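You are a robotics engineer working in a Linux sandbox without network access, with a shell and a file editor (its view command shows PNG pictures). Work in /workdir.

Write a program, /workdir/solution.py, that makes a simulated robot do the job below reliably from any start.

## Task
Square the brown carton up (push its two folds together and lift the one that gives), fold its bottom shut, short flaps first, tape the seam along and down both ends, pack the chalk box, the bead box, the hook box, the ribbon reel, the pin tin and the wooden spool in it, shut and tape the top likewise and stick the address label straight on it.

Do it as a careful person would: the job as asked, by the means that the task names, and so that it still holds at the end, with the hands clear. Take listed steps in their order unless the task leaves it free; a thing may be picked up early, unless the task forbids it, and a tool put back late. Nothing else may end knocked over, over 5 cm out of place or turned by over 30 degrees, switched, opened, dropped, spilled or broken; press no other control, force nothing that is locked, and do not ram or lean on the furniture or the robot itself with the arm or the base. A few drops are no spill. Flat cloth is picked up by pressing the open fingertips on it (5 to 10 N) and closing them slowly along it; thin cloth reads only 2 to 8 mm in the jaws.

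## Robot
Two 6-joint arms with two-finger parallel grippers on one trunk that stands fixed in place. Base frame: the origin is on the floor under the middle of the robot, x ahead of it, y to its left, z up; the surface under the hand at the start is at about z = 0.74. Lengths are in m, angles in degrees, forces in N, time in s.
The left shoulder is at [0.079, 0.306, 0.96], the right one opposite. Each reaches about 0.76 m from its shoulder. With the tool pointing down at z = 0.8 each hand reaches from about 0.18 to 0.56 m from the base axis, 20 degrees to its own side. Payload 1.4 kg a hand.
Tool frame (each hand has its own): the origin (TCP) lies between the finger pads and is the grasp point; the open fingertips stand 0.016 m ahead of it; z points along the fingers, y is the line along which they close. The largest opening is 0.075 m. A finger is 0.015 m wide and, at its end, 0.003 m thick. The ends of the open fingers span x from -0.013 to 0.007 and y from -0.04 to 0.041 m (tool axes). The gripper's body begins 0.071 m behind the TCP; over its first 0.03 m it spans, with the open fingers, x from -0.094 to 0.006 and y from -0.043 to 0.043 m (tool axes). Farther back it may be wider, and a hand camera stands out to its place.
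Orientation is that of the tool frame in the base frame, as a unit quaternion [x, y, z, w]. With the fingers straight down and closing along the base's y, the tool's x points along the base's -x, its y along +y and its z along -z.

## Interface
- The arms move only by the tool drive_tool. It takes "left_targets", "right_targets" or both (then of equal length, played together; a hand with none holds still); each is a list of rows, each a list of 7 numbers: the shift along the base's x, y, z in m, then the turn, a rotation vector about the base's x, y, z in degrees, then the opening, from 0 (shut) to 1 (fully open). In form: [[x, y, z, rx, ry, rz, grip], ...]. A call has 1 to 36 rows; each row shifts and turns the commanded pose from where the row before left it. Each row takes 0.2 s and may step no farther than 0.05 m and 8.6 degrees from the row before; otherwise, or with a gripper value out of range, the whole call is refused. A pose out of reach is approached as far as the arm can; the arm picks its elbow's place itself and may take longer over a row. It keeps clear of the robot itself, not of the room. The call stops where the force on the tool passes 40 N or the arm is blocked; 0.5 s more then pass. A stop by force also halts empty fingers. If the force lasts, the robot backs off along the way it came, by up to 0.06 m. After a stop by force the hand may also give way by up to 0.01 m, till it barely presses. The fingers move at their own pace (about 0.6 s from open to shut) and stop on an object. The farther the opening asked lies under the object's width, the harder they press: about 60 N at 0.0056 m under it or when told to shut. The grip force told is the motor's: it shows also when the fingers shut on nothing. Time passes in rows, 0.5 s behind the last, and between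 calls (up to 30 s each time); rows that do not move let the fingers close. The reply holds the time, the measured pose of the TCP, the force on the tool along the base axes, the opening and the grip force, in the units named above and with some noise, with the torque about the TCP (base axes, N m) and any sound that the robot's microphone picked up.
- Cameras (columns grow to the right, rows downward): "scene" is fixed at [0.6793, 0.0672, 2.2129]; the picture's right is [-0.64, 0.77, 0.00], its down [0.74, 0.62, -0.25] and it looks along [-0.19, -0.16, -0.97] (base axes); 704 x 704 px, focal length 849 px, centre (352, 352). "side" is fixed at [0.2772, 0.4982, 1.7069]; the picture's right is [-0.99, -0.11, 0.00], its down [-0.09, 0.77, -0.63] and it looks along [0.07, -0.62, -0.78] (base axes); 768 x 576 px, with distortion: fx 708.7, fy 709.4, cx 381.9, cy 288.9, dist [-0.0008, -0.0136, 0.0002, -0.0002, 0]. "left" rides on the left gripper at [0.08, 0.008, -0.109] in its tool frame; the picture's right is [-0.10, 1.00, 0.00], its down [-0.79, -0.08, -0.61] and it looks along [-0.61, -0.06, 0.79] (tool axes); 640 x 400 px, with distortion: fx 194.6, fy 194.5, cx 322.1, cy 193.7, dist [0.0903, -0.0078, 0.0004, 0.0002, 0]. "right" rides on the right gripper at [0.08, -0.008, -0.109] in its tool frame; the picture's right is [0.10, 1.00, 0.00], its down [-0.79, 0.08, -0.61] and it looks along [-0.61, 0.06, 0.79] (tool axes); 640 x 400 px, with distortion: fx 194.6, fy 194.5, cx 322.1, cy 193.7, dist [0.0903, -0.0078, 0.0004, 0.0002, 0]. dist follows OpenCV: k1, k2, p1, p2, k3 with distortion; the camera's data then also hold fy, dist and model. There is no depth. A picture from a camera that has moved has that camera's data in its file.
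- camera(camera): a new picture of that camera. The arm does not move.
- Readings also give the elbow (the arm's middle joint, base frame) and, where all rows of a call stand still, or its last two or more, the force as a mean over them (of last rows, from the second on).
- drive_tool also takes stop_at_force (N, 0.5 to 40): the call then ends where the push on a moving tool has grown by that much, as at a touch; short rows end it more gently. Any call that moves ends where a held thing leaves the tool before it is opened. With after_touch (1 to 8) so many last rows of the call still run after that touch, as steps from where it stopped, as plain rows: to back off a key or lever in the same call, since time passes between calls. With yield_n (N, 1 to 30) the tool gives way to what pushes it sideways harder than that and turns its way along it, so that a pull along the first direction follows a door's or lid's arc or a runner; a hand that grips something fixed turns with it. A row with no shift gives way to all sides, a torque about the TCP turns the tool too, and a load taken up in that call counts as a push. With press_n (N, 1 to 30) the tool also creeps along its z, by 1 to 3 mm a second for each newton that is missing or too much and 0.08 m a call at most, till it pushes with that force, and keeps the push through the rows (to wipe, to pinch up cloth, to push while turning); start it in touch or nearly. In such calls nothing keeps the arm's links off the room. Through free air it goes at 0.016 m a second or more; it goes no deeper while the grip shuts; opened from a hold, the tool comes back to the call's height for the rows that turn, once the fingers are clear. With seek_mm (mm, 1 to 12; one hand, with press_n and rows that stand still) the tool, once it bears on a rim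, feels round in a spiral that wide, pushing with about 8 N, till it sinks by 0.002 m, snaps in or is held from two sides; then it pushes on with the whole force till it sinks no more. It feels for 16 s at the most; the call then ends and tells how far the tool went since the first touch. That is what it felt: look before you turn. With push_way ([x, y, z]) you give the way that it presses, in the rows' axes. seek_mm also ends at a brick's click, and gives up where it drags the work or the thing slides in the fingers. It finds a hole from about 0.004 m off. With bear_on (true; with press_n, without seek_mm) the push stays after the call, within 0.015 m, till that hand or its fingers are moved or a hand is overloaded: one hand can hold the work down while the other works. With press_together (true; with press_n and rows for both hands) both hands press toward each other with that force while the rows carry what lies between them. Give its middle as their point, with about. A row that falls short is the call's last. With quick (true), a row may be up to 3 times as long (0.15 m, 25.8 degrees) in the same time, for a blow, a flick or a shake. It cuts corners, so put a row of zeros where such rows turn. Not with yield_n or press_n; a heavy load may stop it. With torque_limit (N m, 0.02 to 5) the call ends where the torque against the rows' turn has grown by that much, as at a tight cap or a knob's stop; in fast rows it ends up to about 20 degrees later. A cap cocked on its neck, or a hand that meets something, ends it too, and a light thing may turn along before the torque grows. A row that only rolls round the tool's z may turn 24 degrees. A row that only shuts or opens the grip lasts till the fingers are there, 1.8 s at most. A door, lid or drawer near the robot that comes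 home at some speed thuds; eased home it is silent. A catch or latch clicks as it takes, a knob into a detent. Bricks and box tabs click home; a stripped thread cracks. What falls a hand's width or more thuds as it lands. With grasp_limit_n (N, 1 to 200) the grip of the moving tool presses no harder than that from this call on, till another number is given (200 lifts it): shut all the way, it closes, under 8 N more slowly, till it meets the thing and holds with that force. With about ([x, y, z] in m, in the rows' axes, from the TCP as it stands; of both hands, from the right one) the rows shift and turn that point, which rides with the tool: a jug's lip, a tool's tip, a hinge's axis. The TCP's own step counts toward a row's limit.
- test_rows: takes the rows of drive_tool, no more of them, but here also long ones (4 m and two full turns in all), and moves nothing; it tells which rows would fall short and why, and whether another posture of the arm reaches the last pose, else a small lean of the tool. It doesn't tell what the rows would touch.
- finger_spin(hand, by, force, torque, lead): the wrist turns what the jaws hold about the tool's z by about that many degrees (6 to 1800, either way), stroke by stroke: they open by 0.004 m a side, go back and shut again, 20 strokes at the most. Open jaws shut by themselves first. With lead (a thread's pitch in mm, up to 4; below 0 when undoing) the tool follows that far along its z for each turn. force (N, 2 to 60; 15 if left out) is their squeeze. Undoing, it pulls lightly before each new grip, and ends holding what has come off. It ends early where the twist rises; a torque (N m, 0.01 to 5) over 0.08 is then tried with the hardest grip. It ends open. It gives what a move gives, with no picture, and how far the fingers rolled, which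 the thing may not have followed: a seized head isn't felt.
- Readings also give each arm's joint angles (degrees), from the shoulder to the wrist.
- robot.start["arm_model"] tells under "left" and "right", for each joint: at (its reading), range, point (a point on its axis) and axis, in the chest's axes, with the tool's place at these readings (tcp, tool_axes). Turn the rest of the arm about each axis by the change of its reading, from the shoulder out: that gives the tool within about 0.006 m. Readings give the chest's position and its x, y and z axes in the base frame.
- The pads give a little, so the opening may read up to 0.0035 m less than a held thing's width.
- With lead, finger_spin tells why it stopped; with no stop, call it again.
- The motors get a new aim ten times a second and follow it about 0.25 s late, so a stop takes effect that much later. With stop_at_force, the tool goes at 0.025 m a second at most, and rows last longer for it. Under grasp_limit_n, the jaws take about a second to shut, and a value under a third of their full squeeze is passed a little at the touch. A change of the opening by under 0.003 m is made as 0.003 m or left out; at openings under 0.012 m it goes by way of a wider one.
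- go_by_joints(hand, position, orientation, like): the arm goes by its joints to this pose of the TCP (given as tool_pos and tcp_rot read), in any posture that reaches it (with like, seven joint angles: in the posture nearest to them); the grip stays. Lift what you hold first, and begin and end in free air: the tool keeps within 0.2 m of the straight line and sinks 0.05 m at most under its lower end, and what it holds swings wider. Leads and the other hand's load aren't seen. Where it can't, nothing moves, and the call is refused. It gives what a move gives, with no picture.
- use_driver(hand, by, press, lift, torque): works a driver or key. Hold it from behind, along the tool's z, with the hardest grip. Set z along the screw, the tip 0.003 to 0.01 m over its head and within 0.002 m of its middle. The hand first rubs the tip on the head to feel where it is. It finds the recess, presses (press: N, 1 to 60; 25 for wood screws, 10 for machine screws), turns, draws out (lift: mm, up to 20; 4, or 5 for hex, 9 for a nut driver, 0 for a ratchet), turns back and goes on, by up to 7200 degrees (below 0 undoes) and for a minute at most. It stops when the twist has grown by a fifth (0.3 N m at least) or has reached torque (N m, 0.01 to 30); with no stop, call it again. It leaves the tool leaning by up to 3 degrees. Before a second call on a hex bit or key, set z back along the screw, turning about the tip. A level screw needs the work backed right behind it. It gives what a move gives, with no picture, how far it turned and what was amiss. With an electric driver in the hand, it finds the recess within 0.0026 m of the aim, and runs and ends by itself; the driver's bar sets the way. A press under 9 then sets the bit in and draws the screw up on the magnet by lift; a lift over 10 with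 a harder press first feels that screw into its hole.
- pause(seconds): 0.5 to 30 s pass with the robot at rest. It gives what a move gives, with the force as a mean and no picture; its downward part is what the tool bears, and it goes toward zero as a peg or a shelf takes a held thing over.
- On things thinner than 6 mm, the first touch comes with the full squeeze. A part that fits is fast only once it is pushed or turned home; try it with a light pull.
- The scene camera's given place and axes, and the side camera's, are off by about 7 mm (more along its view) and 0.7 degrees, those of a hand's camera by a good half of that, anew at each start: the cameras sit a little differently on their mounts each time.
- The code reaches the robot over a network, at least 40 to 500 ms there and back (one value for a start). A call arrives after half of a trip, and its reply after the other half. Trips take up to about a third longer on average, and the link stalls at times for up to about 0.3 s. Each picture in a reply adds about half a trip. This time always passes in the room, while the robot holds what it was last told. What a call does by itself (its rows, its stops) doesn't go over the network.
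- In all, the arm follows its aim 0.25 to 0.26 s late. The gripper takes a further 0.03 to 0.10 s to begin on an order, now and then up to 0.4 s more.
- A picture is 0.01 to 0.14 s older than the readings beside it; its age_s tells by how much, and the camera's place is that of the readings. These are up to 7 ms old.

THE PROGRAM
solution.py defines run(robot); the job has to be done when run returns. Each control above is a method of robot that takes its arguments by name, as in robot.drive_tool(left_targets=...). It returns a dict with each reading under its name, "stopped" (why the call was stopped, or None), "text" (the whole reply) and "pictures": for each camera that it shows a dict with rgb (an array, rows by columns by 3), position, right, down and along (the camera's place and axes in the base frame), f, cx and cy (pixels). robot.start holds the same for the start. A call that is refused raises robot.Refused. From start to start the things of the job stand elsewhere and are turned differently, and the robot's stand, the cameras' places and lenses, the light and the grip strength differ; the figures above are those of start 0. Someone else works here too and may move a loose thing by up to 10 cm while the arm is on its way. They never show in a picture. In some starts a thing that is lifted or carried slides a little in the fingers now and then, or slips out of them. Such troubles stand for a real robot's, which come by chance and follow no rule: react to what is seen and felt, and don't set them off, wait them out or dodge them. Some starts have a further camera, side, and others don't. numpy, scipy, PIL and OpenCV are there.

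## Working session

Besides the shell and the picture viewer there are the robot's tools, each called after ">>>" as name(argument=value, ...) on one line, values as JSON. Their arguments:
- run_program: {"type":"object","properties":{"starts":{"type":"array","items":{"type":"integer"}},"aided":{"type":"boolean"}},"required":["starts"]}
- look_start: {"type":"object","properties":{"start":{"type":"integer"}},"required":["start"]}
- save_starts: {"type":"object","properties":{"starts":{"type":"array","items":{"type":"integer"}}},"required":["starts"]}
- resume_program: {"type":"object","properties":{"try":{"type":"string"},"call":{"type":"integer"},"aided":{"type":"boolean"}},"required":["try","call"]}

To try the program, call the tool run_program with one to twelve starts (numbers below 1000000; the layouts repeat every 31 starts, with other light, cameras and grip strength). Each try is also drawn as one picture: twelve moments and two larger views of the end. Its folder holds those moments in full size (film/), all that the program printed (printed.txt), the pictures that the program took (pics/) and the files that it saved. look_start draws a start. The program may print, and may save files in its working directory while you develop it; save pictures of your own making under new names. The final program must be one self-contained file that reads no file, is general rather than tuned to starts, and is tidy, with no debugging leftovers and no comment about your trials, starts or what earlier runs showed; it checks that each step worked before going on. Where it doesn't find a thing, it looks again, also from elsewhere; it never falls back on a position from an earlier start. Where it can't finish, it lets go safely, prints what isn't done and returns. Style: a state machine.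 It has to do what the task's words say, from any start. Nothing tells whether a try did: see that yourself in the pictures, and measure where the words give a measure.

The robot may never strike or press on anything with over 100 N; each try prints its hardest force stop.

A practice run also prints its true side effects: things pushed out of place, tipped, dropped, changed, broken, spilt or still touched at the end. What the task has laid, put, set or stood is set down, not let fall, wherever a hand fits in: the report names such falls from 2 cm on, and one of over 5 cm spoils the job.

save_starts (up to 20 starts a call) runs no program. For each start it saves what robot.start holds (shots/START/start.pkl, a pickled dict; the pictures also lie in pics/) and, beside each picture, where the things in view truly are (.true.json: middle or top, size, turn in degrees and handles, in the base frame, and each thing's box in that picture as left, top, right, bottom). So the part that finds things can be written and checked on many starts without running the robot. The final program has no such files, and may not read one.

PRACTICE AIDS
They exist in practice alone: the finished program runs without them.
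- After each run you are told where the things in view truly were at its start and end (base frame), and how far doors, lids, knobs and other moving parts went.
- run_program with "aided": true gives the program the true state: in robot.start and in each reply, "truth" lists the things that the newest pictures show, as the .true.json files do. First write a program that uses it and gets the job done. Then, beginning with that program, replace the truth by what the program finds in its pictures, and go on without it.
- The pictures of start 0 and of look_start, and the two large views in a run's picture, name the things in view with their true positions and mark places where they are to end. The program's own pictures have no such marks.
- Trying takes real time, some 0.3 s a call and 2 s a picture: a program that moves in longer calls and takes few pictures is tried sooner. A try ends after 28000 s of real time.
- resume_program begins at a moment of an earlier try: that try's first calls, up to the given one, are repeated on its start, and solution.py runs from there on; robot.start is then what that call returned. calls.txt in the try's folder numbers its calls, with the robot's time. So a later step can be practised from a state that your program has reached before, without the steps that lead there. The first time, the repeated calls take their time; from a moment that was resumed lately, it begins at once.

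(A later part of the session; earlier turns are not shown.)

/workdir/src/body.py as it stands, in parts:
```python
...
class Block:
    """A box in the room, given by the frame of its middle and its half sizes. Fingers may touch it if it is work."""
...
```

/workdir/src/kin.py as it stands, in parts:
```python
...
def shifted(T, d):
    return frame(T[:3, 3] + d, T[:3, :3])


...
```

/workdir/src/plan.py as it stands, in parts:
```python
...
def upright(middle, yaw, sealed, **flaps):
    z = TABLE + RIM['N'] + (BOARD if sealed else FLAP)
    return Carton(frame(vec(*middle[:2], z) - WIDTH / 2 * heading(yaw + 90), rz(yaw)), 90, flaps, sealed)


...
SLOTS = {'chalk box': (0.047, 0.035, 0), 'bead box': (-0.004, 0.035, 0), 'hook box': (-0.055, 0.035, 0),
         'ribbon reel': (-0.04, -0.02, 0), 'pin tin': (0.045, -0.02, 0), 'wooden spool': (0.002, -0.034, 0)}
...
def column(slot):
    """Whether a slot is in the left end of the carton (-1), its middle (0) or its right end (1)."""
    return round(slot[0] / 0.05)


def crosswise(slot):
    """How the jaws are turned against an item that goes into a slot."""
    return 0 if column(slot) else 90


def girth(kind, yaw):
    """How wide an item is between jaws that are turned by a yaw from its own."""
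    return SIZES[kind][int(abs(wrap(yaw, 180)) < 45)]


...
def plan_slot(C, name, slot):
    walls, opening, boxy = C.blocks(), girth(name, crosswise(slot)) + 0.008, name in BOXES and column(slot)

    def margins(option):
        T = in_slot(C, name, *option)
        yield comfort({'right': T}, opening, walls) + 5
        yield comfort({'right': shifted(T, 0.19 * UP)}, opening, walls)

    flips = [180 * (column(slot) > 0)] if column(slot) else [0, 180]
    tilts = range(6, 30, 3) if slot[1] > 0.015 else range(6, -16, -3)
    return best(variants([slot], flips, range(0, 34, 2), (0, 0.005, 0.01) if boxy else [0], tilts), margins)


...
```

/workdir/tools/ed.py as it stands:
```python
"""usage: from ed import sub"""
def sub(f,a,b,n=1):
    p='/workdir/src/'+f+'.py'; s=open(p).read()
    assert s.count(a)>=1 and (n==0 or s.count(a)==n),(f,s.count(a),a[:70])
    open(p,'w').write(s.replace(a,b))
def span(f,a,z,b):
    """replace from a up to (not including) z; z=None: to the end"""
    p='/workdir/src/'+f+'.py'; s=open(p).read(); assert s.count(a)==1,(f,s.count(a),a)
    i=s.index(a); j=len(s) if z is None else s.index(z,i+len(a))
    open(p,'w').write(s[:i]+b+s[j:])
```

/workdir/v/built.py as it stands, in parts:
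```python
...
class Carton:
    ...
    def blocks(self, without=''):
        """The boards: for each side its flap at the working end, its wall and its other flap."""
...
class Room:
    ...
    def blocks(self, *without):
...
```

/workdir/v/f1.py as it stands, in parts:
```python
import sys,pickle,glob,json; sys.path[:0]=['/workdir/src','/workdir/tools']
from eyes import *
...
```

```bash
cd /workdir && cat > /tmp/e.py <<'E'
import sys; sys.path.insert(0,'/workdir/tools')
from ed import *
sub('plan',"""    walls, opening, boxy = C.blocks(), girth(name, crosswise(slot)) + 0.008, name in BOXES and column(slot)
""","""    walls = [Block(shifted(b.T, 0.02 * b.T[:3, 2]), b.half + (0, 0, 0.02), True) for b in C.blocks()]
    opening, boxy = girth(name, crosswise(slot)) + 0.008, name in BOXES and column(slot)
""",1)
E
sleep 150; cat v/dr4.out; python3 /tmp/e.py; grep -h "inside" runs/09[4-9]_start*/trace.txt | cut -c1-200 | sed 's/np.float64//g' | sort | awk '{print}' | head -120
```

```text
    inside (((-0.01), (0.021), (0.034)), 0, 10, 0, 18) [ 0.0008  0.0014 -0.0002] [-0.4 -0.1  0. ]
    inside (((0.0), (-0.028), 0.0), 180, 2, 0, -3) [ 0.0013 -0.0002 -0.0003] [ 0.  -0.2  1. ] None
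    inside (((0.0), (-0.035), (0.028)), 180, 0, 0, -3) [-0.0006  0.0016 -0.0017] [ 0.1 -0.4  1.4] None
    inside ((-0.004, 0.035, 0), 0, 10, 0, 21) [0.0014 0.0003 0.0007] [1.1 0.4 1. ]
    inside ((-0.004, 0.035, 0), 0, 8, 0, 18) [ 0.0003  0.0002 -0.    ] [-1.7  0.1  0.2]
    inside ((-0.004, 0.035, 0), 0, 8, 0, 18) [ 0.0012  0.0001 -0.0006] [-1.4  0.   0.8] None
    inside ((-0.004, 0.035, 0), 0, 8, 0, 18) [ 0.0012  0.0002 -0.0002] [ 0.1 -0.2  1. ]
    inside ((-0.004, 0.035, 0), 0, 8, 0, 18) [-0.0001  0.001   0.0006] [-0.2  0.2  2.2] None
    inside ((-0.004, 0.035, 0), 0, 8, 0, 18) [0.0006 0.0011 0.0002] [-1.4 -0.3  0.1]
    inside ((-0.004, 0.035, 0), 0, 8, 0, 21) [ 0.001   0.0005 -0.0004] [-0.4 -0.1  0.4]
    inside ((-0.004, 0.035, 0), 180, 2, 0, 18) [ 0.0014 -0.0009 -0.0005] [-0.5  0.1 -0.2] None
    inside ((-0.004, 0.035, 0), 180, 2, 0, 21) [ 0.0003  0.0012 -0.0009] [-0.1  0.  -0.7]
    inside ((-0.004, 0.035, 0), 180, 4, 0, 18) [-0.0004  0.0009 -0.0003] [-1.4  0.5  0.3]
    inside ((-0.04, -0.02, 0), 0, 20, 0, 0) [ 0.0016 -0.0014  0.0176] [-0.8  0.8 -0.6] stopped in row 3 (right hand): the force on the tool changed by as much as was asked; the commanded pose now lies
    inside ((-0.04, -0.02, 0), 0, 20, 0, 0) [-0.0029  0.0011  0.0121] [ 0.1 -0.1  0.5]
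    inside ((-0.04, -0.02, 0), 0, 20, 0, 0) [-0.0039 -0.0002  0.0155] [-0.1 -0.5 -1.2] stopped in row 5 (right hand): the force on the tool changed by as much as was asked; the commanded pose now lies
    inside ((-0.04, -0.02, 0), 0, 20, 0, 0) [-0.0052  0.0002  0.0149] [-0.2 -0.6 -0.3]
    inside ((-0.04, -0.02, 0), 0, 20, 0, 0) [-0.0057 -0.0016  0.0166] [ 0.6 -0.1 -0.9] stopped in row 25 (right hand): the force on the tool changed by as much as was asked; the commanded pose now lie
    inside ((-0.04, -0.02, 0), 0, 20, 0, 0) [-0.0058 -0.0006  0.0119] [ 0.6 -0.4 -0.8] stopped in row 26 (right hand): the force on the tool changed by as much as was asked; the commanded pose now lie
    inside ((-0.04, -0.02, 0), 0, 20, 0, 0) [-0.0062  0.0014  0.0148] [ 0.9 -0.7  2. ] stopped in row 4 (right hand): the force on the tool changed by as much as was asked; the commanded pose now lies
    inside ((-0.04, -0.02, 0), 0, 20, 0, 3) [ 0.0048 -0.0065  0.121 ] [-0.6  0.7  0.3]
    inside ((-0.04, -0.02, 0), 0, 20, 0, 3) [-0.0128  0.0151  0.0167] [ 1.3 -1.2  2. ]
    inside ((-0.04, -0.02, 0), 0, 22, 0, 0) [ 0.0028 -0.0084  0.1261] [-3.1 -0.9  1.5]
    inside ((-0.04, -0.02, 0), 0, 22, 0, 0) [-0.0013  0.0717  0.0253] [-1.1  0.3  5.5]
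    inside ((-0.04, -0.02, 0), 0, 22, 0, 0) [-0.002   0.0628  0.0278] [-2.6  0.5  2.4]
    inside ((-0.04, -0.02, 0), 0, 22, 0, 0) [-0.0034  0.0018  0.0139] [-0.4 -1.9 -0.7]
    inside ((-0.04, -0.02, 0), 0, 22, 0, 0) [-0.006  -0.0006  0.0136] [ 1.1  0.4 -0.5] stopped in row 26 (right hand): the force on the tool changed by as much as was asked; the commanded pose now lie
    inside ((-0.04, -0.02, 0), 0, 22, 0, 0) [-0.0065  0.062   0.0287] [-0.4 -0.4  1.9]
    inside ((-0.04, -0.02, 0), 0, 22, 0, 0) [-0.0073 -0.0001  0.0119] [-0.2  1.  -0.7]
    inside ((-0.055, 0.035, 0), 0, 26, 0, 21) [-0.0013 -0.0001  0.0072] [ 1.6 -0.5 -1.8]
    inside ((-0.055, 0.035, 0), 0, 26, 0, 21) [-0.0015  0.0001  0.0015] [-0.3 -0.3  0.4]
    inside ((-0.055, 0.035, 0), 0, 26, 0, 21) [-0.0058 -0.0015 -0.0005] [ 0.2 -0.2 -1.2] None
    inside ((-0.055, 0.035, 0), 0, 26, 0, 21) [0.0007 0.0011 0.0002] [-1.  -0.8  2.2]
    inside ((-0.055, 0.035, 0), 0, 26, 0, 21) [0.002  0.0179 0.0176] [ 0.7  0.6 -1.1] stopped in row 26 (right hand): the force on the tool changed by as much as was asked; the commanded pose now lies
    inside ((-0.055, 0.035, 0), 0, 26, 0.005, 21) [-0.002   0.0159  0.0185] [ 0.2 -0.4 -0.2]
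    inside ((-0.055, 0.035, 0), 0, 26, 0.005, 21) [-0.009  -0.0046 -0.0019] [-2.1 -1.2  2.5]
    inside ((-0.055, 0.035, 0), 0, 26, 0.005, 24) [-0.0027  0.0037  0.0052] [-0.8 -1.4  5.3]
    inside ((-0.055, 0.035, 0), 0, 28, 0, 24) [-0.0023 -0.0012  0.0126] [ 1.7  1.7 -0.8] stopped in row 26 (right hand): the force on the tool changed by as much as was asked; the commanded pose now l
    inside ((-0.055, 0.035, 0), 0, 28, 0, 24) [-0.0026 -0.0008  0.0104] [ 1.7 -0.2 -1.1] stopped in row 26 (right hand): the force on the tool changed by as much as was asked; the commanded pose now l
    inside ((-0.055, 0.035, 0), 0, 4, 0, 18) [ 0.0001 -0.      0.0254] [ 0.8 -0.8 -0.1]
    inside ((-0.055, 0.035, 0), 0, 4, 0, 18) [-0.0042  0.0008  0.0259] [-0.4 -0.6  0.9]
    inside ((-0.055, 0.035, 0), 0, 4, 0, 18) [-0.0096  0.0023  0.0257] [0.3 0.2 1.8]
    inside ((-0.055, 0.035, 0), 0, 4, 0, 18) [-0.0103  0.0011  0.0266] [ 0.3 -0.1  1.1]
    inside ((-0.055, 0.035, 0), 0, 4, 0, 21) [-0.0015  0.002   0.0282] [0.  0.5 0.7]
    inside ((-0.055, 0.035, 0), 0, 4, 0, 21) [-0.0016  0.0014  0.0278] [-0.7 -0.3  0.6]
    inside ((-0.055, 0.035, 0), 0, 4, 0, 21) [-0.0027  0.0028  0.0286] [ 0.2 -0.1  0. ]
    inside ((-0.055, 0.035, 0), 0, 4, 0, 21) [-0.0061  0.0032  0.0287] [-0.2 -0.8  0.3]
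    inside ((-0.055, 0.035, 0), 0, 4, 0, 21) [-0.0063  0.0028  0.0292] [0.4 0.6 0.5]
    inside ((-0.055, 0.035, 0), 0, 4, 0, 21) [-0.0071  0.0017  0.0283] [-0.2  0.1  0.8]
    inside ((-0.055, 0.035, 0), 0, 4, 0, 21) [-0.0073  0.0008  0.0283] [-0.2  0.5  0.8]
    inside ((-0.055, 0.035, 0), 0, 4, 0, 21) [-0.0099  0.0033  0.0279] [-0.3 -0.6  0.8]
    inside ((-0.055, 0.035, 0), 0, 4, 0, 21) [-0.0112  0.0025  0.0286] [ 0.8  0.3 -0.6]
    inside ((-0.055, 0.035, 0), 0, 4, 0, 21) [-0.0124  0.0015  0.0289] [-0.5 -0.9  1.2]
    inside ((-0.055, 0.035, 0), 0, 4, 0, 21) [-0.0134  0.0012  0.0292] [-0.7 -0.6  1. ]
    inside ((-0.055, 0.035, 0), 0, 4, 0, 21) [-0.0135  0.0006  0.0287] [-0.9 -1.5  0.8]
    inside ((0.002, -0.034, 0), 0, 2, 0, 0) [-0.0003 -0.0006  0.0423] [-1.3 -0.3 -0.3]
    inside ((0.002, -0.034, 0), 0, 2, 0, 0) [-0.0004  0.0011  0.0441] [-1.7 -0.8  0. ]
    inside ((0.002, -0.034, 0), 0, 2, 0, 0) [-0.0041  0.0008  0.0443] [ 0.5 -0.7  0.9]
    inside ((0.002, -0.034, 0), 0, 2, 0, 0) [0.0041 0.0005 0.0425] [-3.3 -0.5  0.3]
    inside ((0.002, -0.034, 0), 0, 4, 0, -3) [ 0.0002  0.0014 -0.0007] [ 0.  -0.2  0.7] None
    inside ((0.002, -0.034, 0), 0, 4, 0, -3) [ 0.0012 -0.0002 -0.0001] [-0.7 -1.1 -1.4] None
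    inside ((0.002, -0.034, 0), 0, 4, 0, -3) [ 0.0015  0.0018 -0.0023] [-1.1  0.  -0.2]
    inside ((0.002, -0.034, 0), 0, 4, 0, -3) [ 0.0016 -0.0004  0.0243] [-0.5 -0.5 -0.3]
    inside ((0.002, -0.034, 0), 0, 4, 0, -3) [-0.001   0.0016 -0.002 ] [0.5 0.6 0.5]
    inside ((0.002, -0.034, 0), 0, 4, 0, -3) [-0.001   0.0017 -0.0001] [-1.1 -0.1  0.2]
    inside ((0.002, -0.034, 0), 0, 4, 0, -3) [-0.0019  0.0012 -0.0009] [ 0.  -0.4  3.5]
    inside ((0.002, -0.034, 0), 0, 4, 0, -3) [-0.0023  0.0009 -0.0012] [ 0.1 -0.5 -0.1]
    inside ((0.002, -0.034, 0), 0, 4, 0, -3) [-0.0108  0.0011  0.0249] [-0.7 -0.3 -0.1]
    inside ((0.002, -0.034, 0), 0, 4, 0, -3) [0.0029 0.0004 0.0183] [ 1.5  0.8 -1.3]
    inside ((0.002, -0.034, 0), 0, 8, 0, 0) [ 0.0017 -0.0016  0.0482] [ 1.8 -0.5  2.1]
    inside ((0.002, -0.034, 0), 0, 8, 0, 0) [ 0.0041 -0.0009  0.0482] [-1.2  0.5 -0.3]
    inside ((0.002, -0.034, 0), 0, 8, 0, 0) [-0.0005  0.0016  0.0484] [-1.7 -0.7 -0.5]
    inside ((0.002, -0.034, 0), 0, 8, 0, 0) [-0.0052 -0.0001  0.0488] [-1.4 -0.4  0.3]
    inside ((0.045, -0.02, 0), 180, 22, 0, 3) [ 0.0006  0.0022 -0.0015] [-0.8 -0.3 -0.1]
    inside ((0.045, -0.02, 0), 180, 22, 0, 3) [ 0.0019 -0.0013 -0.0008] [-0.1 -0.5  2. ]
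    inside ((0.045, -0.02, 0), 180, 22, 0, 6) [0.0021 0.0015 0.0008] [ 0.9 -0.7  0.2]
    inside ((0.045, -0.02, 0), 180, 24, 0, 3) [ 0.0015 -0.0007  0.0098] [ 0.2 -0.9  2.8]
    inside ((0.045, -0.02, 0), 180, 24, 0, 3) [0.0036 0.0009 0.0029] [-1.3 -0.2  5.2] None
    inside ((0.045, -0.02, 0), 180, 24, 0, 3) [0.0047 0.0001 0.0065] [0.4 0.9 0.4]
    inside ((0.045, -0.02, 0), 180, 24, 0, 3) [0.0047 0.0003 0.0055] [ 1.5 -0.4  0. ]
    inside ((0.045, -0.02, 0), 180, 24, 0, 3) [0.0074 0.0003 0.0081] [ 0.4 -0.2  0.1] stopped in row 26 (right hand): the force on the tool changed by as much as was asked; the commanded pose now lies
    inside ((0.047, 0.035, 0), 180, 18, 0.01, 24) [0.0023 0.0004 0.0004] [0.6 0.4 0.2]
    inside ((0.047, 0.035, 0), 180, 20, 0.01, 21) [ 0.0004  0.0001 -0.    ] [0.  0.  0.9]
    inside ((0.047, 0.035, 0), 180, 20, 0.01, 21) [-0.0013 -0.0003  0.0001] [-0.4 -0.1  0.1]
    inside ((0.047, 0.035, 0), 180, 22, 0, 24) [ 0.0005  0.0011 -0.0014] [-0.6  0.   1.6] None
    inside ((0.047, 0.035, 0), 180, 22, 0, 24) [ 0.0006 -0.0013 -0.0011] [-0.2 -0.7  0.3]
    inside ((0.047, 0.035, 0), 180, 22, 0, 24) [0.0012 0.0014 0.0009] [-0.7 -0.9  1.5]
    inside ((0.047, 0.035, 0), 180, 22, 0, 24) [0.0015 0.0027 0.0017] [-2.   0.3  5.7] None
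    inside ((0.047, 0.035, 0), 180, 22, 0, 24) [0.0032 0.0014 0.0044] [-0.6  1.3  4.9] None
    inside ((0.047, 0.035, 0), 180, 24, 0, 24) [ 0.001   0.0002 -0.0005] [ 0.1 -0.5 -0.2]
    inside ((0.047, 0.035, 0), 180, 24, 0, 24) [-0.0005 -0.0015 -0.0007] [-0.6 -0.6 -0.1]
    inside (0, 0, 0.01, 15) [-0.0041  0.0003  0.033 ] [-0.4  0.5  1.6] stopped in row 21 (right hand): the force on the tool changed by as much as was asked; the commanded pose now lies on the row's l
    inside (0, 0, 0.01, 15) [-0.0043  0.0022  0.0381] [0.5 0.7 0.5] stopped in row 5 (right hand): the force on the tool changed by as much as was asked; the commanded pose now lies on the row's line,
    inside (0, 0, 0.01, 15) [-0.0058 -0.0002  0.0388] [-0.3  1.7 -0.9] stopped in row 19 (right hand): the force on the tool changed by as much as was asked; the commanded pose now lies on the row's l
    inside (0, 0, 0.01, 15) [-0.0071  0.001   0.0328] [-1.1  0.1  3.3] stopped in row 4 (right hand): the force on the tool changed by as much as was asked; the commanded pose now lies on the row's li
    inside (0, 0, 0.01, 15) [0.0041 0.0002 0.0326] [-0.1  0.1  4.6] stopped in row 4 (right hand): the force on the tool changed by as much as was asked; the commanded pose now lies on the row's line,
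    inside (0, 0, 0.01, 15) [0.0076 0.0036 0.0373] [0.7 0.5 1. ] stopped in row 5 (right hand): the force on the tool changed by as much as was asked; the commanded pose now lies on the row's line, as
    inside (0, 20, 0, 0) [-0.0048 -0.0014  0.0132] [ 0.6 -0.3 -0.7] stopped in row 25 (right hand): the force on the tool changed by as much as was asked; the commanded pose now lies on the row's line
    inside (0, 20, 0, 0) [-0.008  -0.0014  0.0125] [ 0.3  0.2 -1.3] stopped in row 25 (right hand): the force on the tool changed by as much as was asked; the commanded pose now lies on the row's line
    inside (0, 20, 0, 0) [-0.0081  0.0014  0.0154] [1.5 0.7 0.1] stopped in row 5 (right hand): the force on the tool changed by as much as was asked; the commanded pose now lies on the row's line, as
    inside (0, 20, 0, 0) [-0.0082 -0.0011  0.0156] [ 0.   0.6 -0.5] stopped in row 24 (right hand): the force on the tool changed by as much as was asked; the commanded pose now lies on the row's line
    inside (0, 20, 0, 0) [0.0039 0.0024 0.017 ] [-0.6 -0.3 -0.2] stopped in row 4 (right hand): the force on the tool changed by as much as was asked; the commanded pose now lies on the row's line, as
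    inside (0, 20, 0, 3) [-0.0002  0.0028  0.014 ] [ 2.4 -0.8  0.5] stopped in row 5 (right hand): the force on the tool changed by as much as was asked; the commanded pose now lies on the row's line,
    inside (0, 20, 0, 3) [-0.0014  0.0007  0.0142] [ 1.3 -1.5  2.4] stopped in row 24 (right hand): the force on the tool changed by as much as was asked; the commanded pose now lies on the row's line
    inside (0, 20, 0, 3) [-0.0019  0.0006  0.0163] [ 2.3 -0.7  0.4] stopped in row 24 (right hand): the force on the tool changed by as much as was asked; the commanded pose now lies on the row's line
    inside (0, 20, 0, 3) [-0.0029  0.003   0.0163] [ 1.  -2.   1.3] stopped in row 24 (right hand): the force on the tool changed by as much as was asked; the commanded pose now lies on the row's line
    inside (0, 20, 0, 3) [-0.0049  0.0008  0.0163] [-0.7 -0.2  1.6] stopped in row 5 (right hand): the force on the tool changed by as much as was asked; the commanded pose now lies on the row's line,
    inside (0, 20, 0, 3) [-0.009   0.0022  0.0142] [1.2 0.8 1.1] stopped in row 5 (right hand): the force on the tool changed by as much as was asked; the commanded pose now lies on the row's line, as
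    inside (0, 20, 0, 3) [-0.0093  0.0006  0.016 ] [-0.2 -1.4  2.2] stopped in row 5 (right hand): the force on the tool changed by as much as was asked; the commanded pose now lies on the row's line,
    inside (0, 20, 0, 3) [0.0014 0.0009 0.0161] [-0.4 -0.6  1. ] stopped in row 5 (right hand): the force on the tool changed by as much as was asked; the commanded pose now lies on the row's line, as
    inside (0, 20, 0, 3) [0.0043 0.003  0.0163] [-0.6  0.2  1.7] stopped in row 5 (right hand): the force on the tool changed by as much as was asked; the commanded pose now lies on the row's line, as
    inside (0, 26, 0, 21) [-0.0014 -0.0023  0.0025] [ 2.3 -0.5  0.4] stopped in row 25 (right hand): the force on the tool changed by as much as was asked; the commanded pose now lies on the row's lin
    inside (0, 26, 0, 21) [-0.0091 -0.0029 -0.0014] [-0.6 -0.1  0.8] None
    inside (0, 26, 0, 21) [0.0017 0.0186 0.0175] [ 0.1  0.8 -0.9] stopped in row 25 (right hand): the force on the tool changed by as much as was asked; the commanded pose now lies on the row's line, 
    inside (0, 28, 0, 24) [0.0003 0.0004 0.0001] [-0.6 -0.2  2. ] None
    inside (0, 28, 0, 27) [ 0.0001 -0.0002  0.0338] [1.3 0.  0.9] stopped in row 5 (right hand): the force on the tool changed by as much as was asked; the commanded pose now lies on the row's line, a
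    inside (0, 28, 0, 27) [ 0.0011 -0.0014  0.0375] [-0.2  0.7  1.2] stopped in row 5 (right hand): the force on the tool changed by as much as was asked; the commanded pose now lies on the row's line
    inside (0, 28, 0, 27) [ 0.0017 -0.0006  0.033 ] [0.4 1.  0.3] stopped in row 5 (right hand): the force on the tool changed by as much as was asked; the commanded pose now lies on the row's line, a
    inside (0, 28, 0, 27) [ 0.0048 -0.0005  0.0278] [-0.2  0.6  0. ] stopped in row 5 (right hand): the force on the tool changed by as much as was asked; the commanded pose now lies on the row's line
    inside (0, 28, 0, 27) [-0.0002  0.0008  0.0272] [1.2 0.3 1.3] stopped in row 5 (right hand): the force on the tool changed by as much as was asked; the commanded pose now lies on the row's line, a
```

```bash
cd /workdir && cat v/dr4.out; cat /tmp/d0.txt /tmp/d1.txt | wc -l; cat > /tmp/s.py <<'E'
import sys; sys.path.insert(0,'/workdir/src')
from plan import *
print(ITEMS)
for spot in (((0.44,-0.22),-72),((0.478,-0.12),-71)):
  for fl in ({},{'F':-18},{'L':-18},{'L':-18,'R':-18},{'F':-18,'L':-18}):
    C=upright(*spot,True,**fl)
    print(spot,fl,[(round(m,1),o[1:]) for n in ITEMS for m,o in [plan_slot(C,n,SLOTS[n])]])
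E
python3 /tmp/s.py; cat src/job2.py
```

```text
21
{'chalk box': (0.056, 0.044, 0.024), 'bead box': (0.05, 0.036, 0.034), 'hook box': (0.058, 0.038, 0.02), 'ribbon reel': (0.052, 0.052, 0.028), 'pin tin': (0.046, 0.046, 0.026), 'wooden spool': (0.036, 0.036, 0.041)}
((0.44, -0.22), -72) {} [(np.float64(9.9), (180, 24, 0, 24)), (np.float64(9.0), (180, 4, 0, 18)), (np.float64(4.8), (0, 26, 0, 21)), (np.float64(3.6), (0, 20, 0, 0)), (np.float64(5.7), (180, 24, 0, 3)), (np.float64(4.5), (0, 4, 0, -3))]
((0.44, -0.22), -72) {'F': -18} [(np.float64(10.2), (180, 24, 0, 15)), (np.float64(9.0), (180, 4, 0, 12)), (np.float64(5.1), (0, 26, 0, 15)), (np.float64(4.0), (0, 20, 0, -3)), (np.float64(10.8), (180, 24, 0, -3)), (5.9, (180, 8, 0, -6))]
((0.44, -0.22), -72) {'L': -18} [(np.float64(12.5), (180, 24, 0.01, 24)), (np.float64(17.0), (0, 4, 0, 18)), (np.float64(14.1), (0, 18, 0.01, 21)), (np.float64(6.0), (0, 18, 0, 0)), (np.float64(6.0), (180, 30, 0, 3)), (np.float64(4.6), (0, 0, 0, -3))]
((0.44, -0.22), -72) {'L': -18, 'R': -18} [(np.float64(15.1), (180, 18, 0, 21)), (np.float64(17.1), (0, 4, 0, 18)), (np.float64(14.5), (0, 26, 0, 24)), (np.float64(6.0), (0, 18, 0, 0)), (np.float64(6.0), (180, 30, 0, 3)), (np.float64(4.6), (0, 0, 0, -3))]
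((0.44, -0.22), -72) {'F': -18, 'L': -18} [(np.float64(15.0), (180, 24, 0.005, 18)), (np.float64(17.0), (0, 4, 0, 18)), (np.float64(16.1), (0, 18, 0.01, 15)), (8.0, (0, 14, 0, -3)), (np.float64(11.6), (180, 24, 0, -3)), (6.1, (180, 10, 0, -6))]
((0.478, -0.12), -71) {} [(np.float64(4.7), (180, 22, 0, 21)), (np.float64(11.3), (0, 8, 0, 18)), (np.float64(10.7), (0, 24, 0.01, 24)), (np.float64(4.2), (0, 24, 0, 0)), (np.float64(5.6), (180, 22, 0, 3)), (0.7, (0, 8, 0, -3))]
((0.478, -0.12), -71) {'F': -18} [(np.float64(4.9), (180, 22, 0, 12)), (np.float64(11.3), (0, 8, 0, 15)), (np.float64(11.6), (0, 28, 0, 18)), (np.float64(6.0), (0, 20, 0, 0)), (np.float64(5.6), (180, 22, 0, 3)), (0.7, (0, 8, 0, -3))]
((0.478, -0.12), -71) {'L': -18} [(np.float64(14.3), (180, 26, 0, 24)), (np.float64(17.0), (0, 4, 0, 18)), (np.float64(14.5), (0, 18, 0.01, 21)), (np.float64(4.2), (0, 24, 0, 0)), (np.float64(5.8), (180, 26, 0, 3)), (0.7, (0, 8, 0, -3))]
((0.478, -0.12), -71) {'L': -18, 'R': -18} [(np.float64(16.1), (180, 16, 0.01, 21)), (np.float64(17.1), (0, 4, 0, 18)), (np.float64(14.5), (0, 18, 0.01, 21)), (np.float64(4.4), (0, 28, 0, 0)), (np.float64(5.8), (180, 26, 0, 3)), (0.9, (0, 10, 0, -3))]
((0.478, -0.12), -71) {'F': -18, 'L': -18} [(np.float64(15.0), (180, 24, 0.005, 18)), (np.float64(17.0), (0, 4, 0, 18)), (np.float64(17.5), (0, 18, 0.01, 15)), (np.float64(6.0), (0, 12, 0, 0)), (np.float64(5.8), (180, 26, 0, 3)), (0.7, (0, 8, 0, -3))]
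from job1 import *


# ---------------------------------------------------------------- handling the carton

CLAMP_FORCE = 6.0


def required(plan, what):
    margin, option = plan
    if margin < 0.5:
        raise Trouble('there is no room to ' + what)
    return option


class Folder(Bench):
    """The moves that shift, open, turn and fold the carton."""

    def touch(self, hand, T, level=TABLE):
        """Feels for a level under a pose. Returns by how much it seems to lie too high, and the hand's lag in free air."""
        self.arms.line(hand, shifted(T, (level + 0.01 - apply(T, TIP)[2]) * UP), step=0.012)
        self.arms.shift(hand, -0.002 * UP)
        trail = self.arms.lag(hand)
        error = self.arms.feel(hand, -0.002 * UP, trail) - level
        TRACE('table', hand, error, trail)
        if abs(error) > 0.011:
            raise Trouble('something is in the way of the fingers')
        return error, trail

    def clamped(self, points, plans, force, down=0.0):
        """The commands under which the two fingertips push toward each other at the points."""
        way = force * unit(points['right'] - points['left'])
        return {h: loaded(h, clamping(points, h, plans[h]), [(SIDE[h] * way - down * UP, points[h])]) for h in HANDS}

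    def slide_flat(self, goal):
        arms, C = self.arms, self.carton
        plans, depth = required(plan_slide(C, goal, self.room.blocks()), 'slide the carton')
        errors = dict.fromkeys(HANDS, 0.0)

        def points(C, out, up):
            return {h: vec(*p[:2], TABLE + errors[h] + up) for h, p in folds(C, depth, out).items()}

        self.go_both(self.clamped(points(C, 0.011, 0.06), plans, 0), 0)
        C = self.unmoved(loose(0.004, 1))
        for h in HANDS:
            errors[h], _ = self.touch(h, clamping(points(C, 0.011, 0), h, plans[h]))
            arms.shift(h, 0.004 * UP)
        arms.both(*[self.clamped(points(C, out, 0.0005), plans, *push) for out, push in ((0.011, [0]), (0.002, [0]), (0.002, (2.5, 1.5)))], step=0.004)
        way = [C.but(blend(C.T, goal.T, s)) for s in (0.25, 0.5, 0.75, 1)]
        arms.both(*[self.clamped(points(c, 0.002, 0.0005), plans, 2.5, 1.5) for c in way], step=0.007)
        self.carton = goal
        arms.both(*[self.clamped(points(goal, 0.011, up), plans, 0) for up in (0.003, 0.07)], step=0.01)

    def unmoved(self, spread):
        """Checks with all cameras that the carton is still where the hands have come for it."""
        was = self.carton
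        d, a = gap(was.T, self.locate(spread, (), HANDS).T)
        if d > 0.012 or a > 5:
            raise Trouble('the carton has been moved')
        return self.carton

    def pin_lower_layer(self, pin):
        """Sets the left fingertips on the strip of the lower layer that shows under the upper one; returns their pose."""
        arms, height = self.arms, 0.0022
        error, trail = self.touch('left', shifted(pin_pose(self.carton, *pin), 0.018 * self.carton.w))
        for beyond in (0.003, 0.004, 0.005, 0.003, 0.006):
            C = self.carton
            before = shifted(pin_pose(C, *pin), 0.011 * C.w + (error + height) * UP)
            arms.line('left', shifted(before, 0.007 * C.w + 0.003 * UP), before, step=0.003)
            arms.settle('left', before, 0.0008)
            arms.shift('left', -(0.011 + beyond) * C.w, step=0.003)
            rise = arms.feel('left', -0.002 * UP - 0.0005 * C.w, trail) - TABLE - error
            TRACE('rise', rise)
            if abs(rise - BOARD) < 0.0018:
                return arms.pose('left')
            height += math.copysign(0.0012, BOARD - rise)
            arms.shift('left', 0.009 * UP)
            self.locate(loose(0.004, 1.5), (), HANDS)
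        raise Trouble('the finger missed the lower layer')

    def open_up(self):
        arms = self.arms
        pin, lifter = required(plan_squaring(self.carton, self.room.blocks()), 'square the carton')
        self.go_both({'left': shifted(pin_pose(self.carton, *pin), 0.018 * self.carton.w + 0.05 * UP),
                      'right': shifted(fold_pose(self.carton, *lifter, 0), 0.018 * self.carton.e + 0.05 * UP)}, 0)
        C = self.unmoved(loose(0.004, 1))
        low = (self.touch('right', shifted(fold_pose(C, *lifter, 0), 0.018 * C.e))[0] - 0.0065) * UP
        arms.line('right', shifted(fold_pose(C, *lifter, 2), low + 0.018 * C.e))
        T = self.pin_lower_layer(pin)
        arms.line('left', loaded('left', T, [(-15 * UP, apply(T, TIP))]), step=0.004)
        C = self.locate(loose(0.004, 1.5), (), HANDS)

        def swing(angles, step):
            arms.line('right', *[shifted(fold_pose(C, *lifter, a), low - 0.009 * C.e * ramp(-a, -90, -30)) for a in angles], step=step)

        swing(range(2, 43, 8), 0.004)
        self.carton = C.but(skew=42)
        if abs(self.locate(loose(0.004, 1.5, 8), (), HANDS).skew - 42) > 15:
            raise Trouble('the fold did not give')
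        C = self.carton
        swing([*range(48, 135, 8), 134, *range(126, 69, -8)], 0.012)
        self.carton = C.but(skew=84)
        arms.shift('right', 0.03 * C.e + 0.03 * UP)
        arms.line('left', T, shifted(T, 0.025 * C.w + 0.012 * UP), step=0.008)

    def pinch(self, hand, force):
        self.arms.grip(hand, 0, grasp_limit_n=force)
        if not 0.0008 < self.arms.width(hand) < 0.008:
            raise Trouble('the fingers missed the flap')

    def let_go(self, hand, opening=0.03, back=0.045):
        self.arms.grip(hand, opening)
        self.arms.line(hand, backed(self.arms.cmd[hand], back))

    def raise_up(self, goal):
        """Takes the carton by its far flap and stands it at the goal, squared."""
        arms, C = self.arms, self.carton
        goal = before_shearing(goal)
        option = required(plan_raising(C, goal, self.room.blocks()), 'stand the carton up')
        TRACE('raise', option)
        self.go('right', backed(raising(C, goal, *option)[0][1], 0.04), 0.036)
        steps = raising(self.unmoved(loose(0.004, 1.5, 2, 1, 2)), goal, *option)
        path = [T for _, T in steps]
        arms.line('right', *path[:2], step=0.01)
        arms.line('right', path[2], step=0.01, opening=0.022)
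        self.pinch('right', 30)
        arms.line('right', *path[3:], step=0.012)
        leaning = steps[-1][0]
        self.carton = leaning.but(skew=90 if C.sealed else 78)
        self.carton = self.carton.but(shifted(leaning.T, leaning.hinge('F')[0] - self.carton.hinge('F')[0]))
        for _ in range(0 if C.sealed else 4):
            C = self.locate(loose(0.008, 3, 8, 1, 3, 2), ['left'], ['right'])
            if abs(C.skew - 90) < 2:
                break
            shear = -(WIDTH * C.g @ C.e + math.copysign(0.002, C.g @ C.e)) * heading(C.yaw)
            T = on_far_flap(leaning, 74, option[1])
            leaning = leaning.but(shifted(leaning.T, shear))
            arms.line('right', shifted(T, -0.008 * C.f), shifted(T, shear - 0.008 * C.f), on_far_flap(leaning, 79, option[1]), step=0.008)
            self.carton = C.but(skew=90)
        arms.line('right', set_down(leaning, option[1]), step=0.005, opening=0.0125 * C.sealed)
        self.carton = upright(self.carton.middle + 0.015 * leaning.f, self.carton.yaw, C.sealed, **C.flaps)
        self.let_go('right', back=0.036)

    def clamp_ends(self, place, plans):
        """Takes the standing carton between two fingertips. Returns the commands for holding it elsewhere."""
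        def at(C, lift, force=CLAMP_FORCE, out=0.0):
            return self.clamped(ends(C, place, out, lift), plans, force)

        self.go_both(at(self.carton, 0, 0, 0.02), 0)
        C = self.unmoved(loose(0.004, 1.5, 1))
        self.arms.both(at(C, 0, 0), at(C, 0), step=0.005)
        return at

    def carry(self, goal):
        """Shifts the carton to the goal when its upper end is shut."""
        plans = required(plan_carry(self.carton, goal, self.room.blocks()), 'shift the carton')
        TRACE('carry', plans)
        at, C = self.clamp_ends(HANDLE, plans), self.carton
        self.arms.both(*[at(C.but(blend(C.T, goal.T, s)), 0.004) for s in (0, 0.25, 0.5, 0.75, 1)], step=0.006)
        C = self.carton = C.but(goal.T)
        self.arms.both(at(C, 0), at(C, 0, 0), at(C, 0.01, 0, 0.02), step=0.008)

    def swing_over(self):
        """Lifts the carton by two points off its middle, so that it swings onto its side, and lays it down."""
        plans = required(plan_swing(self.carton, self.room.blocks(), self.slippery), 'turn the carton over')
        TRACE('swing', plans)
        at, C = self.clamp_ends(PIVOT, plans), self.carton
        self.arms.both(at(C, 0.028), step=0.005)
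        leaning = C.but(about(near_foot(C) + (WIDTH + 2 * BOARD) * C.f, turn(C.e, -12)) @ C.T)
        if self.locate(loose(0.004, 1.5, tilt=2), (), HANDS, [C, leaning]).f[2] > -0.08:
            self.slippery += plans.values()
            self.arms.both(at(C, 0.028, 0, 0.02), step=0.008)
            raise Trouble('the fingertips slide on the carton')
        nearer = C.but(shifted(C.T, -0.045 * C.f))
        self.carton = turned_over(C)
        self.arms.both(at(C, SWING_HEIGHT), at(C, 0.06), at(nearer, 0.043), step=0.005)
        PEEK(self)
        self.arms.both(at(nearer, 0.043, 0), at(nearer, 0.05, 0, 0.025), step=0.008)

    def bend(self, k, angle, goal=None):
        """Pinches a flap, draws the carton by it to the goal, if any, and bends it on its crease.

        The hand bears down on an empty carton, which would else tip over rather than bend."""
        arms, C = self.arms, self.carton
        hold = required(plan_bend(C, k, angle, self.room.blocks(), goal), 'bend a flap')
        hand = hold[0]
        TRACE('bend', k, hold)
        self.go(hand, backed(bent(C, k, flap_hold(C, k, *hold), C.flaps[k]), 0.045), 0.035)
        C = self.unmoved(loose(0.004, 1.5, 1.5, 3, 3))
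        arms.line(hand, bent(C, k, flap_hold(C, k, *hold), C.flaps[k]), step=0.012)
        self.pinch(hand, 40 if k in 'LR' else 60)
        lift = 0.005 if k in 'LR' else 0.002
        arms.shift(hand, lift * UP)
        C = C.but(goal.T) if goal else C
        foot = C.hinge(k)[0] + WIDTH * C.hinge(k)[1] - SIDE[hand] * 0.06 * C.e

        def arc(a, b, lift, force=0.0):
            poses = [shifted(bent(C, k, flap_hold(C, k, *hold), x), lift * UP) for x in np.linspace(a, b, int(abs(b - a) / 6) + 2)]
            return [loaded(hand, T, [(-force * UP, foot)]) for T in poses]

        trial = min(angle, C.flaps[k] + 24)
        arms.line(hand, *arc(C.flaps[k], trial, lift), step=0.008)
        TRACE('trial', twist(arms.pose(hand) @ inv(arms.cmd[hand]), arms.cmd[hand][:3, 3]), arms.force(hand))
        if arms.pose(hand)[2, 3] - arms.cmd[hand][2, 3] > 0.016:
            arms.line(hand, *arc(trial, C.flaps[k], 0), step=0.008)
            self.carton = C
            raise Trouble('a flap jams')
        arms.line(hand, *arc(trial, angle, lift, 3.5 * (angle > 60 and not C.sealed)), step=0.008)
        PEEK(self)
        arms.line(hand, *arc(angle, 0.53 * angle, 0), step=0.008)
        self.carton = C.but(**{k: 0.48 * angle})
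        self.let_go(hand, 0.028)

    def press_short_flaps(self):
        """Presses both short flaps down into the carton, each against the other."""
        arms, C = self.arms, self.carton
        plans = required(plan_press(C, self.room.blocks()), 'press the short flaps')
        TRACE('press', plans)

        def poses(angles, force, up=0.0):
            spots = {h: pressing(C, h, plans[h], a) for h, a in zip(HANDS, angles)}
            return {h: loaded(h, shifted(T, up * UP), [(force * push, point)]) for h, (T, point, push) in spots.items()}

        self.go_both(poses([C.flaps[k] - 22 for k in 'LR'], 0), 0)
        C = self.unmoved(loose(0.004, 1.5, 1.5, 4, 2))
        start = vec(C.flaps['L'], C.flaps['R'])
        arms.both(poses(start - 5, 0), *[poses(a, 3.5) for a in np.linspace(start + 5, (PRESS, PRESS), 14)], step=0.007)
        arms.both(*[poses((a, a), 3.5) for a in (112, 96, 80)], poses((65, 65), 0), poses((55, 55), 0, 0.06), step=0.012)
        self.carton = C.but(L=69, R=69)

    def squeeze(self, k):
        """Overbends a short flap that is nearly down by squeezing it toward its wall."""
        arms = self.arms
        option = required(plan_squeeze(self.carton, k, self.room.blocks()), 'crease a short flap')
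        hand = option[0]
        TRACE('squeeze', k, option)
        self.go(hand, astride(self.carton, k, option, 0.05, -0.05), 0.07)
        C = self.unmoved(loose(0.004, 1.5, 1.5, 4, 2))
        above = astride(C, k, option, 0.05, -0.036)
        arms.line(hand, above, grasp_limit_n=45)
        arms.settle(hand, above)
        arms.shift(hand, -0.046 * UP, step=0.008)
        miss = arms.tip(hand) - apply(astride(C, k, option, 0.05, 0.01), TIP)
        TRACE('down', miss @ C.T[:3, :3], arms.force(hand))
        if miss[2] > 0.007 or np.linalg.norm(miss) > 0.014:
            arms.line(hand, above, step=0.01)
            raise Trouble('the fingers do not get astride the wall')
        arms.line(hand, astride(C, k, option, 0.052, DEPTH), step=0.008, opening=0.062)
        for opening in (0.046, 0.034, 0.022, 0.013):
            arms.play({hand: [astride(C, k, option, opening, DEPTH)] * 2}, {hand: opening})
        PEEK(self, hand)
        arms.line(hand, astride(C, k, option, 0.048, 0.02), step=0.012, opening=0.06)
        arms.line(hand, astride(C, k, option, 0.048, -0.05), step=0.01)
        self.carton = C.but(**{k: 91})
```

```bash
cd /workdir && cat v/dr4.out; cat /tmp/d0.txt /tmp/d1.txt | wc -l; cat v/items.py | head -40; cat tools/pic.py; cat src/harness.py; for r in 8 13 10 25; do grep -n -B3 -A2 "inside ((-0.04" runs/099_start$r/trace.txt | cut -c1-160; done
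```

```text
23
from ld import *
import json
from PIL import Image
def getview(d,rec):
    id,T,hidden,spread,pivot=rec
    f=glob.glob(f'{d}/pics/*.png'); f=sorted(f,key=lambda p:int(p.split('/')[-1].split('_')[0]))
    f=[p for p in f if int(p.split('/')[-1].split('_')[0])>0][id-1]
    j=json.load(open(f[:-4]+'.json')); j['rgb']=np.array(Image.open(f).convert('RGB'))
    for k in ('fx',):
        if 'f' not in j: j['f']=j[k]
    v=View(j); v.T=T; v.hidden=hidden; v.rgb=j['rgb']; v.camera=f.split('_')[-1][:-4]; v.file=f
    return v
def cases(pat):
    for d in sorted(glob.glob('/workdir/runs/'+pat)):
        done=set()
        for n,name,a,k,rec,S,t in stream(d+'/finds.pkl'):
            base=next((x for x in ITEMS if name.startswith(x)),None)
            if base and t and (rec[0],base) not in done:
                done.add((rec[0],base)); yield d,n,base,rec,t
"""pic.py RUN/START CALL... -> paths of the pictures taken at (or last before) these calls"""
import sys,glob
def pic(run,call):
    d='/workdir/runs/%s_start%s'%tuple(run.split('/'))
    P=[p for p in sorted(glob.glob(d+'/pics/*.png'),key=lambda p:int(p.split('/')[-1].split('_')[0])) if '/000_' not in p]
    C=[int(l.split()[0]) for l in open(d+'/calls.txt') if 'camera' in l and l[0].isdigit()]
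    C=C[len(C)-len(P):]
    return [p for p,c in zip(P,C) if c<=call][-1]
if __name__=='__main__': print(*[pic(sys.argv[1],int(c)) for c in sys.argv[2:]])
"""dev harness: counts calls, checkpoints, logs fits against the truth"""
import sys,pickle,time,traceback,builtins,os,resource
sys.path.insert(0,'/workdir/src')
import job as J, vision, find
from job import *
np.set_printoptions(suppress=True,linewidth=200)
class Spy:
    def __init__(s,robot,n=0): s.r=robot; s.n=n; s.start=robot.start; s.Refused=robot.Refused; s.truth={}; s.fresh={}; s.t=0; s.pics=0
    def __getattr__(s,k):
        if k.startswith('__') or k=='r': raise AttributeError(k)
        def call(**kw):
            r=getattr(s.r,k)(**kw); s.n+=1; s.t=r.get('time_s',s.t)
            if k=='camera':
                s.pics+=1; new={t['name'].replace('brown carton','C'):t for t in r.get('truth') or []}; s.truth.update(new); s.fresh.update(new); s.lastpic=(s.pics,kw['camera'])
                r['pictures'][kw['camera']]['id']=s.pics
            else:
                pickle.dump((s.n,k,kw,{a:b for a,b in r.items() if a not in('pictures','truth','text')}),open('calls.pkl','ab'))
                s.fresh={}; f=sys._getframe(1); w=[]
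                while f and len(w)<12: w.append('%s:%d'%(f.f_code.co_name,f.f_lineno)) if 'job' in f.f_code.co_filename else None; f=f.f_back
                extra=[l for l in r['text'].split('\n') if not l.startswith(('left_','right_','time','chest')) and 'joints allow' not in l]
                open('log.txt','a').write('%d t%.0f %s %s %s\n'%(s.n,s.t,'<'.join(w[:2]),' '.join('%s%d %s F%s w%.4f'%(h[0].upper(),len(kw[h+'_targets']),r[h+'_tool_pos'],r[h+'_force'],r[h+'_grip_width']) for h in HANDS if h+'_targets' in kw),' '.join(extra)[:200]))
            return r
        return call
    def __reduce__(s): return (int,())
def short(k): return k[2:].replace(' flap','').replace(' bottom','B').replace(' top','T').replace('front','f').replace('back','b').replace('left','l').replace('right','r')
def told(spy,C=None):
    t=spy.fresh; o=[]
    if 'C' in t:
        c=t['C']; o.append('%s y%s t%s'%(np.round((C.T[:3,3]+(WIDTH*C.g+BOARD/2*C.f if C.sealed else -BOARD/2*C.f)-c['centre'])*1000).astype(int) if C else c['centre'],c.get('yaw'),c.get('tilt')))
    w=[x['now'] if 'back' not in k else 180-x['now'] for k,x in t.items() if 'wall' in k and 'now' in x]
    if w: o.append('sk%.0f'%w[0])
    o+=['%s%.0f'%(short(k),x['now']) for k,x in sorted(t.items()) if 'flap' in k and abs(x['now'])>0.9]
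    return ' '.join(o)
def main(robot,resume=None,state=None,stop=None):
    real=builtins.print
    def quiet(*a,**k):
        t=' '.join(map(str,a)); open('trace.txt','a').write(t+'\n')
        if t.startswith(('Trouble','Done','Not done','While','CRASH')): real(('@%d '%SPY.n+t.replace('Trouble in ',''))[:700 if t[0]=='C' else 110])
        if t.startswith('END'): real(t[:40])
    builtins.print=quiet
    if resume:
        run,n=resume.split('/'); import glob
        job,name=pickle.load(open(glob.glob(f'/workdir/runs/{run}*/state_{n}.pkl')[0],'rb')); spy=Spy(robot,int(n)); job.arms.robot=job.eyes.robot=spy; BASES.update({h:job.arms.truing[h].base@READ_BASES[h] for h in HANDS}); OFFSETS.update({h:job.arms.truing[h].offsets for h in HANDS})
    else: spy=Spy(robot); job=Job(spy); name='survey'
    builtins.SPY=spy
    for k,v in dict(slippery=[],packed=[],held=None,label=None,labelled=False,guesses=[],seams=1,relays=0).items(): job.__dict__.setdefault(k,v)
    job.__dict__.setdefault('fallen',set()); job.__dict__.setdefault('bumps',[])
    if isinstance(job.packed,list): job.packed={n:slot_blocks(n,SLOTS[n]) for n in job.packed}
    for n,s in [*job.room.seen.items(),('tape gun',job.gun_home)]: s and s.__dict__.setdefault('kind',n)
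    job.troubles=(Trouble,robot.Refused)
    builtins.BLAME=lambda: print('   at call',spy.n,'<'.join('%s:%d'%(f.name,f.lineno) for f in traceback.extract_tb(sys.exc_info()[2])[:0:-1]))
    class Done(BaseException): pass
    def check(job,st):
        tr=job.troubles; job.troubles=None; pickle.dump((job,st.__name__),open('state_%d.pkl'%spy.n,'wb')); job.troubles=tr; print('==',st.__name__,'call',spy.n,'t%.0f'%spy.t,'cpu%.0f'%time.process_time())
        if stop and stop(job,st.__name__): raise Done
    builtins.CHECKPOINT=check
    def peek(job,cam='scene'):
        spy.camera(camera=cam); g=spy.fresh.get('red tape gun'); x=''
        if g and job.hold is not None:
            G=job.arms.pose('right')@inv(job.hold); x='gun err(uvw) %s y%s t%s | est y%.0f t%.0f'%(np.round((apply(inv(G),g['centre'])-(.0937,.0165,0))*1000).astype(int),g.get('yaw'),g.get('tilt'),azimuth(G[:3,0]),math.degrees(math.acos(G[2,2])))
        print('  peek@%d'%spy.n,told(spy,job.carton),x)
    builtins.PEEK=peek
    vi=View.__init__
    def vinit(s,p): vi(s,p); s.id=p.get('id')
    View.__init__=vinit
    fi=Fit.__init__
    def finit(s,shape,spread,views,*a):
        fi(s,shape,spread,views,*a); C=s.shape
        pickle.dump((spy.n,shape,spread,[(v.id,v.T,v.hidden,v.spread,v.pivot) for v in views],C,s.moves,dict(spy.fresh)),open('fits.pkl','ab'))
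        if spread[0]>1e-5: print('  fit@%d %s (%.3f %.3f %.0f) sk%.0f %s sup%.2f n%d |'%(spy.n,''.join(v.camera[0] for v in views),*C.middle[:2],C.yaw,C.skew,' '.join('%s%.0f'%kv for kv in C.flaps.items() if abs(kv[1])>0.9),s.support,s.found),told(spy,C))
    Fit.__init__=finit
    import job1
    cal=job1.calibrate
    def cal2(S,m): r=cal(S,m); print('  cal',np.round(r[2]).astype(int),np.round(twist(r[1],m),3)); return r
    job1.calibrate=cal2
    se=find.search
    def search2(view,name,*a,**k):
        S=se(view,name,*a,**k); base=next((n for n in ITEMS if name.startswith(n)),name); t=spy.truth.get({'label':'address label','stuck label':'address label','hanging label':'address label','tape gun':'red tape gun'}.get(name,base))
        e=t and np.round((S.place-(vec(*t['centre'])+(rz(t['yaw'])@vec(-.0937,-.0165,0) if name=='tape gun' else 0)))[:2]*1000).astype(int)
        pickle.dump((spy.n,name,a[:4],k,(view.id,view.T,view.hidden,view.spread,view.pivot),S,t),open('finds.pkl','ab'))
        if name!=base and S.score<0.55: pass
        elif S.score<0.7 and name!='rod block' or view.camera!='scene' or (t and np.abs(e).max()>5 and name!='rod block'): print('  see@%d'%spy.n,name,view.camera,'%.2f'%S.score,e,t and STENCILS[name].period and round(wrap(S.yaw-t['yaw'],STENCILS[name].period)))
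        return S
    for m in list(sys.modules.values()):
        if getattr(m,'search',None) is se: m.search=search2
    try: job.run(getattr(job,state or name) if not callable(state) else type(job.run)(state,job))
    except Done: pass
    except Exception:
        print('CRASH',''.join(traceback.format_exc().splitlines(True)[-7:]))
    for c in ('scene','left','right'): spy.camera(camera=c)
    print('END call',spy.n,'t%.0f'%spy.t,'cpu%.0f'%time.process_time(),'mem%d'%(resource.getrusage(0).ru_maxrss/1024),told(spy))
209-    width 0.0505 [0.0026 0.0009 0.0004]
210-== stow call 484 t868 cpu46
211-  fit@488 slr (0.475 -0.216 -74) sk92 L2 N2 sup0.74 n270 | [0 1 2] y-74.0 t90 sk88 lB90
212:    inside ((-0.04, -0.02, 0), 0, 20, 0, 0) [-0.0052  0.0002  0.0149] [-0.2 -0.6 -0.3]
213-  peek@493 [0 1 2] y-74.0 t90 sk88 bB90 fB90 lB90 
214-== fetch call 495 t890 cpu46
204-    width 0.0513 [ 0.0007 -0.002  -0.0022]
205-== stow call 500 t900 cpu42
206-  fit@505 slr (0.415 -0.175 -72) sk92 R-1 N1 F1 sup0.82 n231 | [0 1 2] y-72.0 t90 sk88 lB90
207:    inside ((-0.04, -0.02, 0), 0, 22, 0, 0) [-0.0034  0.0018  0.0139] [-0.4 -1.9 -0.7]
208-  peek@511 [0 1 2] y-72.0 t90 sk88 bB90 fB90 lB90 
209-== fetch call 513 t929 cpu43
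190-    width 0.0512 [ 0.0006 -0.0003  0.0001]
191-== stow call 449 t855 cpu43
192-  fit@454 slr (0.434 -0.217 -72) sk93 L2 N2 F1 sup0.73 n193 | [-2 -1  2] y-72.0 t90 sk87 lB90
193:    inside ((-0.04, -0.02, 0), 0, 20, 0, 3) [ 0.0048 -0.0065  0.121 ] [-0.6  0.7  0.3]
194-  peek@460 [-2  0  2] y-72.0 t90 sk87 bT-2 lB90 
195:    inside ((-0.04, -0.02, 0), 0, 20, 0, 3) [-0.0128  0.0151  0.0167] [ 1.3 -1.2  2. ]
196-  peek@463 [-2 -1  2] y-72.0 t90 sk87 bB90 fB90 lB90 
197-== fetch call 465 t891 cpu43
283-    width 0.0505 [ 0.0001 -0.0002  0.0004]
284-== stow call 613 t1184 cpu54
285-  fit@617 slr (0.456 -0.216 -72) sk91 N2 F2 sup0.68 n294 | [2 0 2] y-72.0 t90 sk89 bT1 lB90
286:    inside ((-0.04, -0.02, 0), 0, 20, 0, 0) [-0.0029  0.0011  0.0121] [ 0.1 -0.1  0.5]
287-  peek@622 [1 0 2] y-72.0 t90 sk89 bB90 fB90 lB90 rB90 
288-== fetch call 624 t1204 cpu54
```

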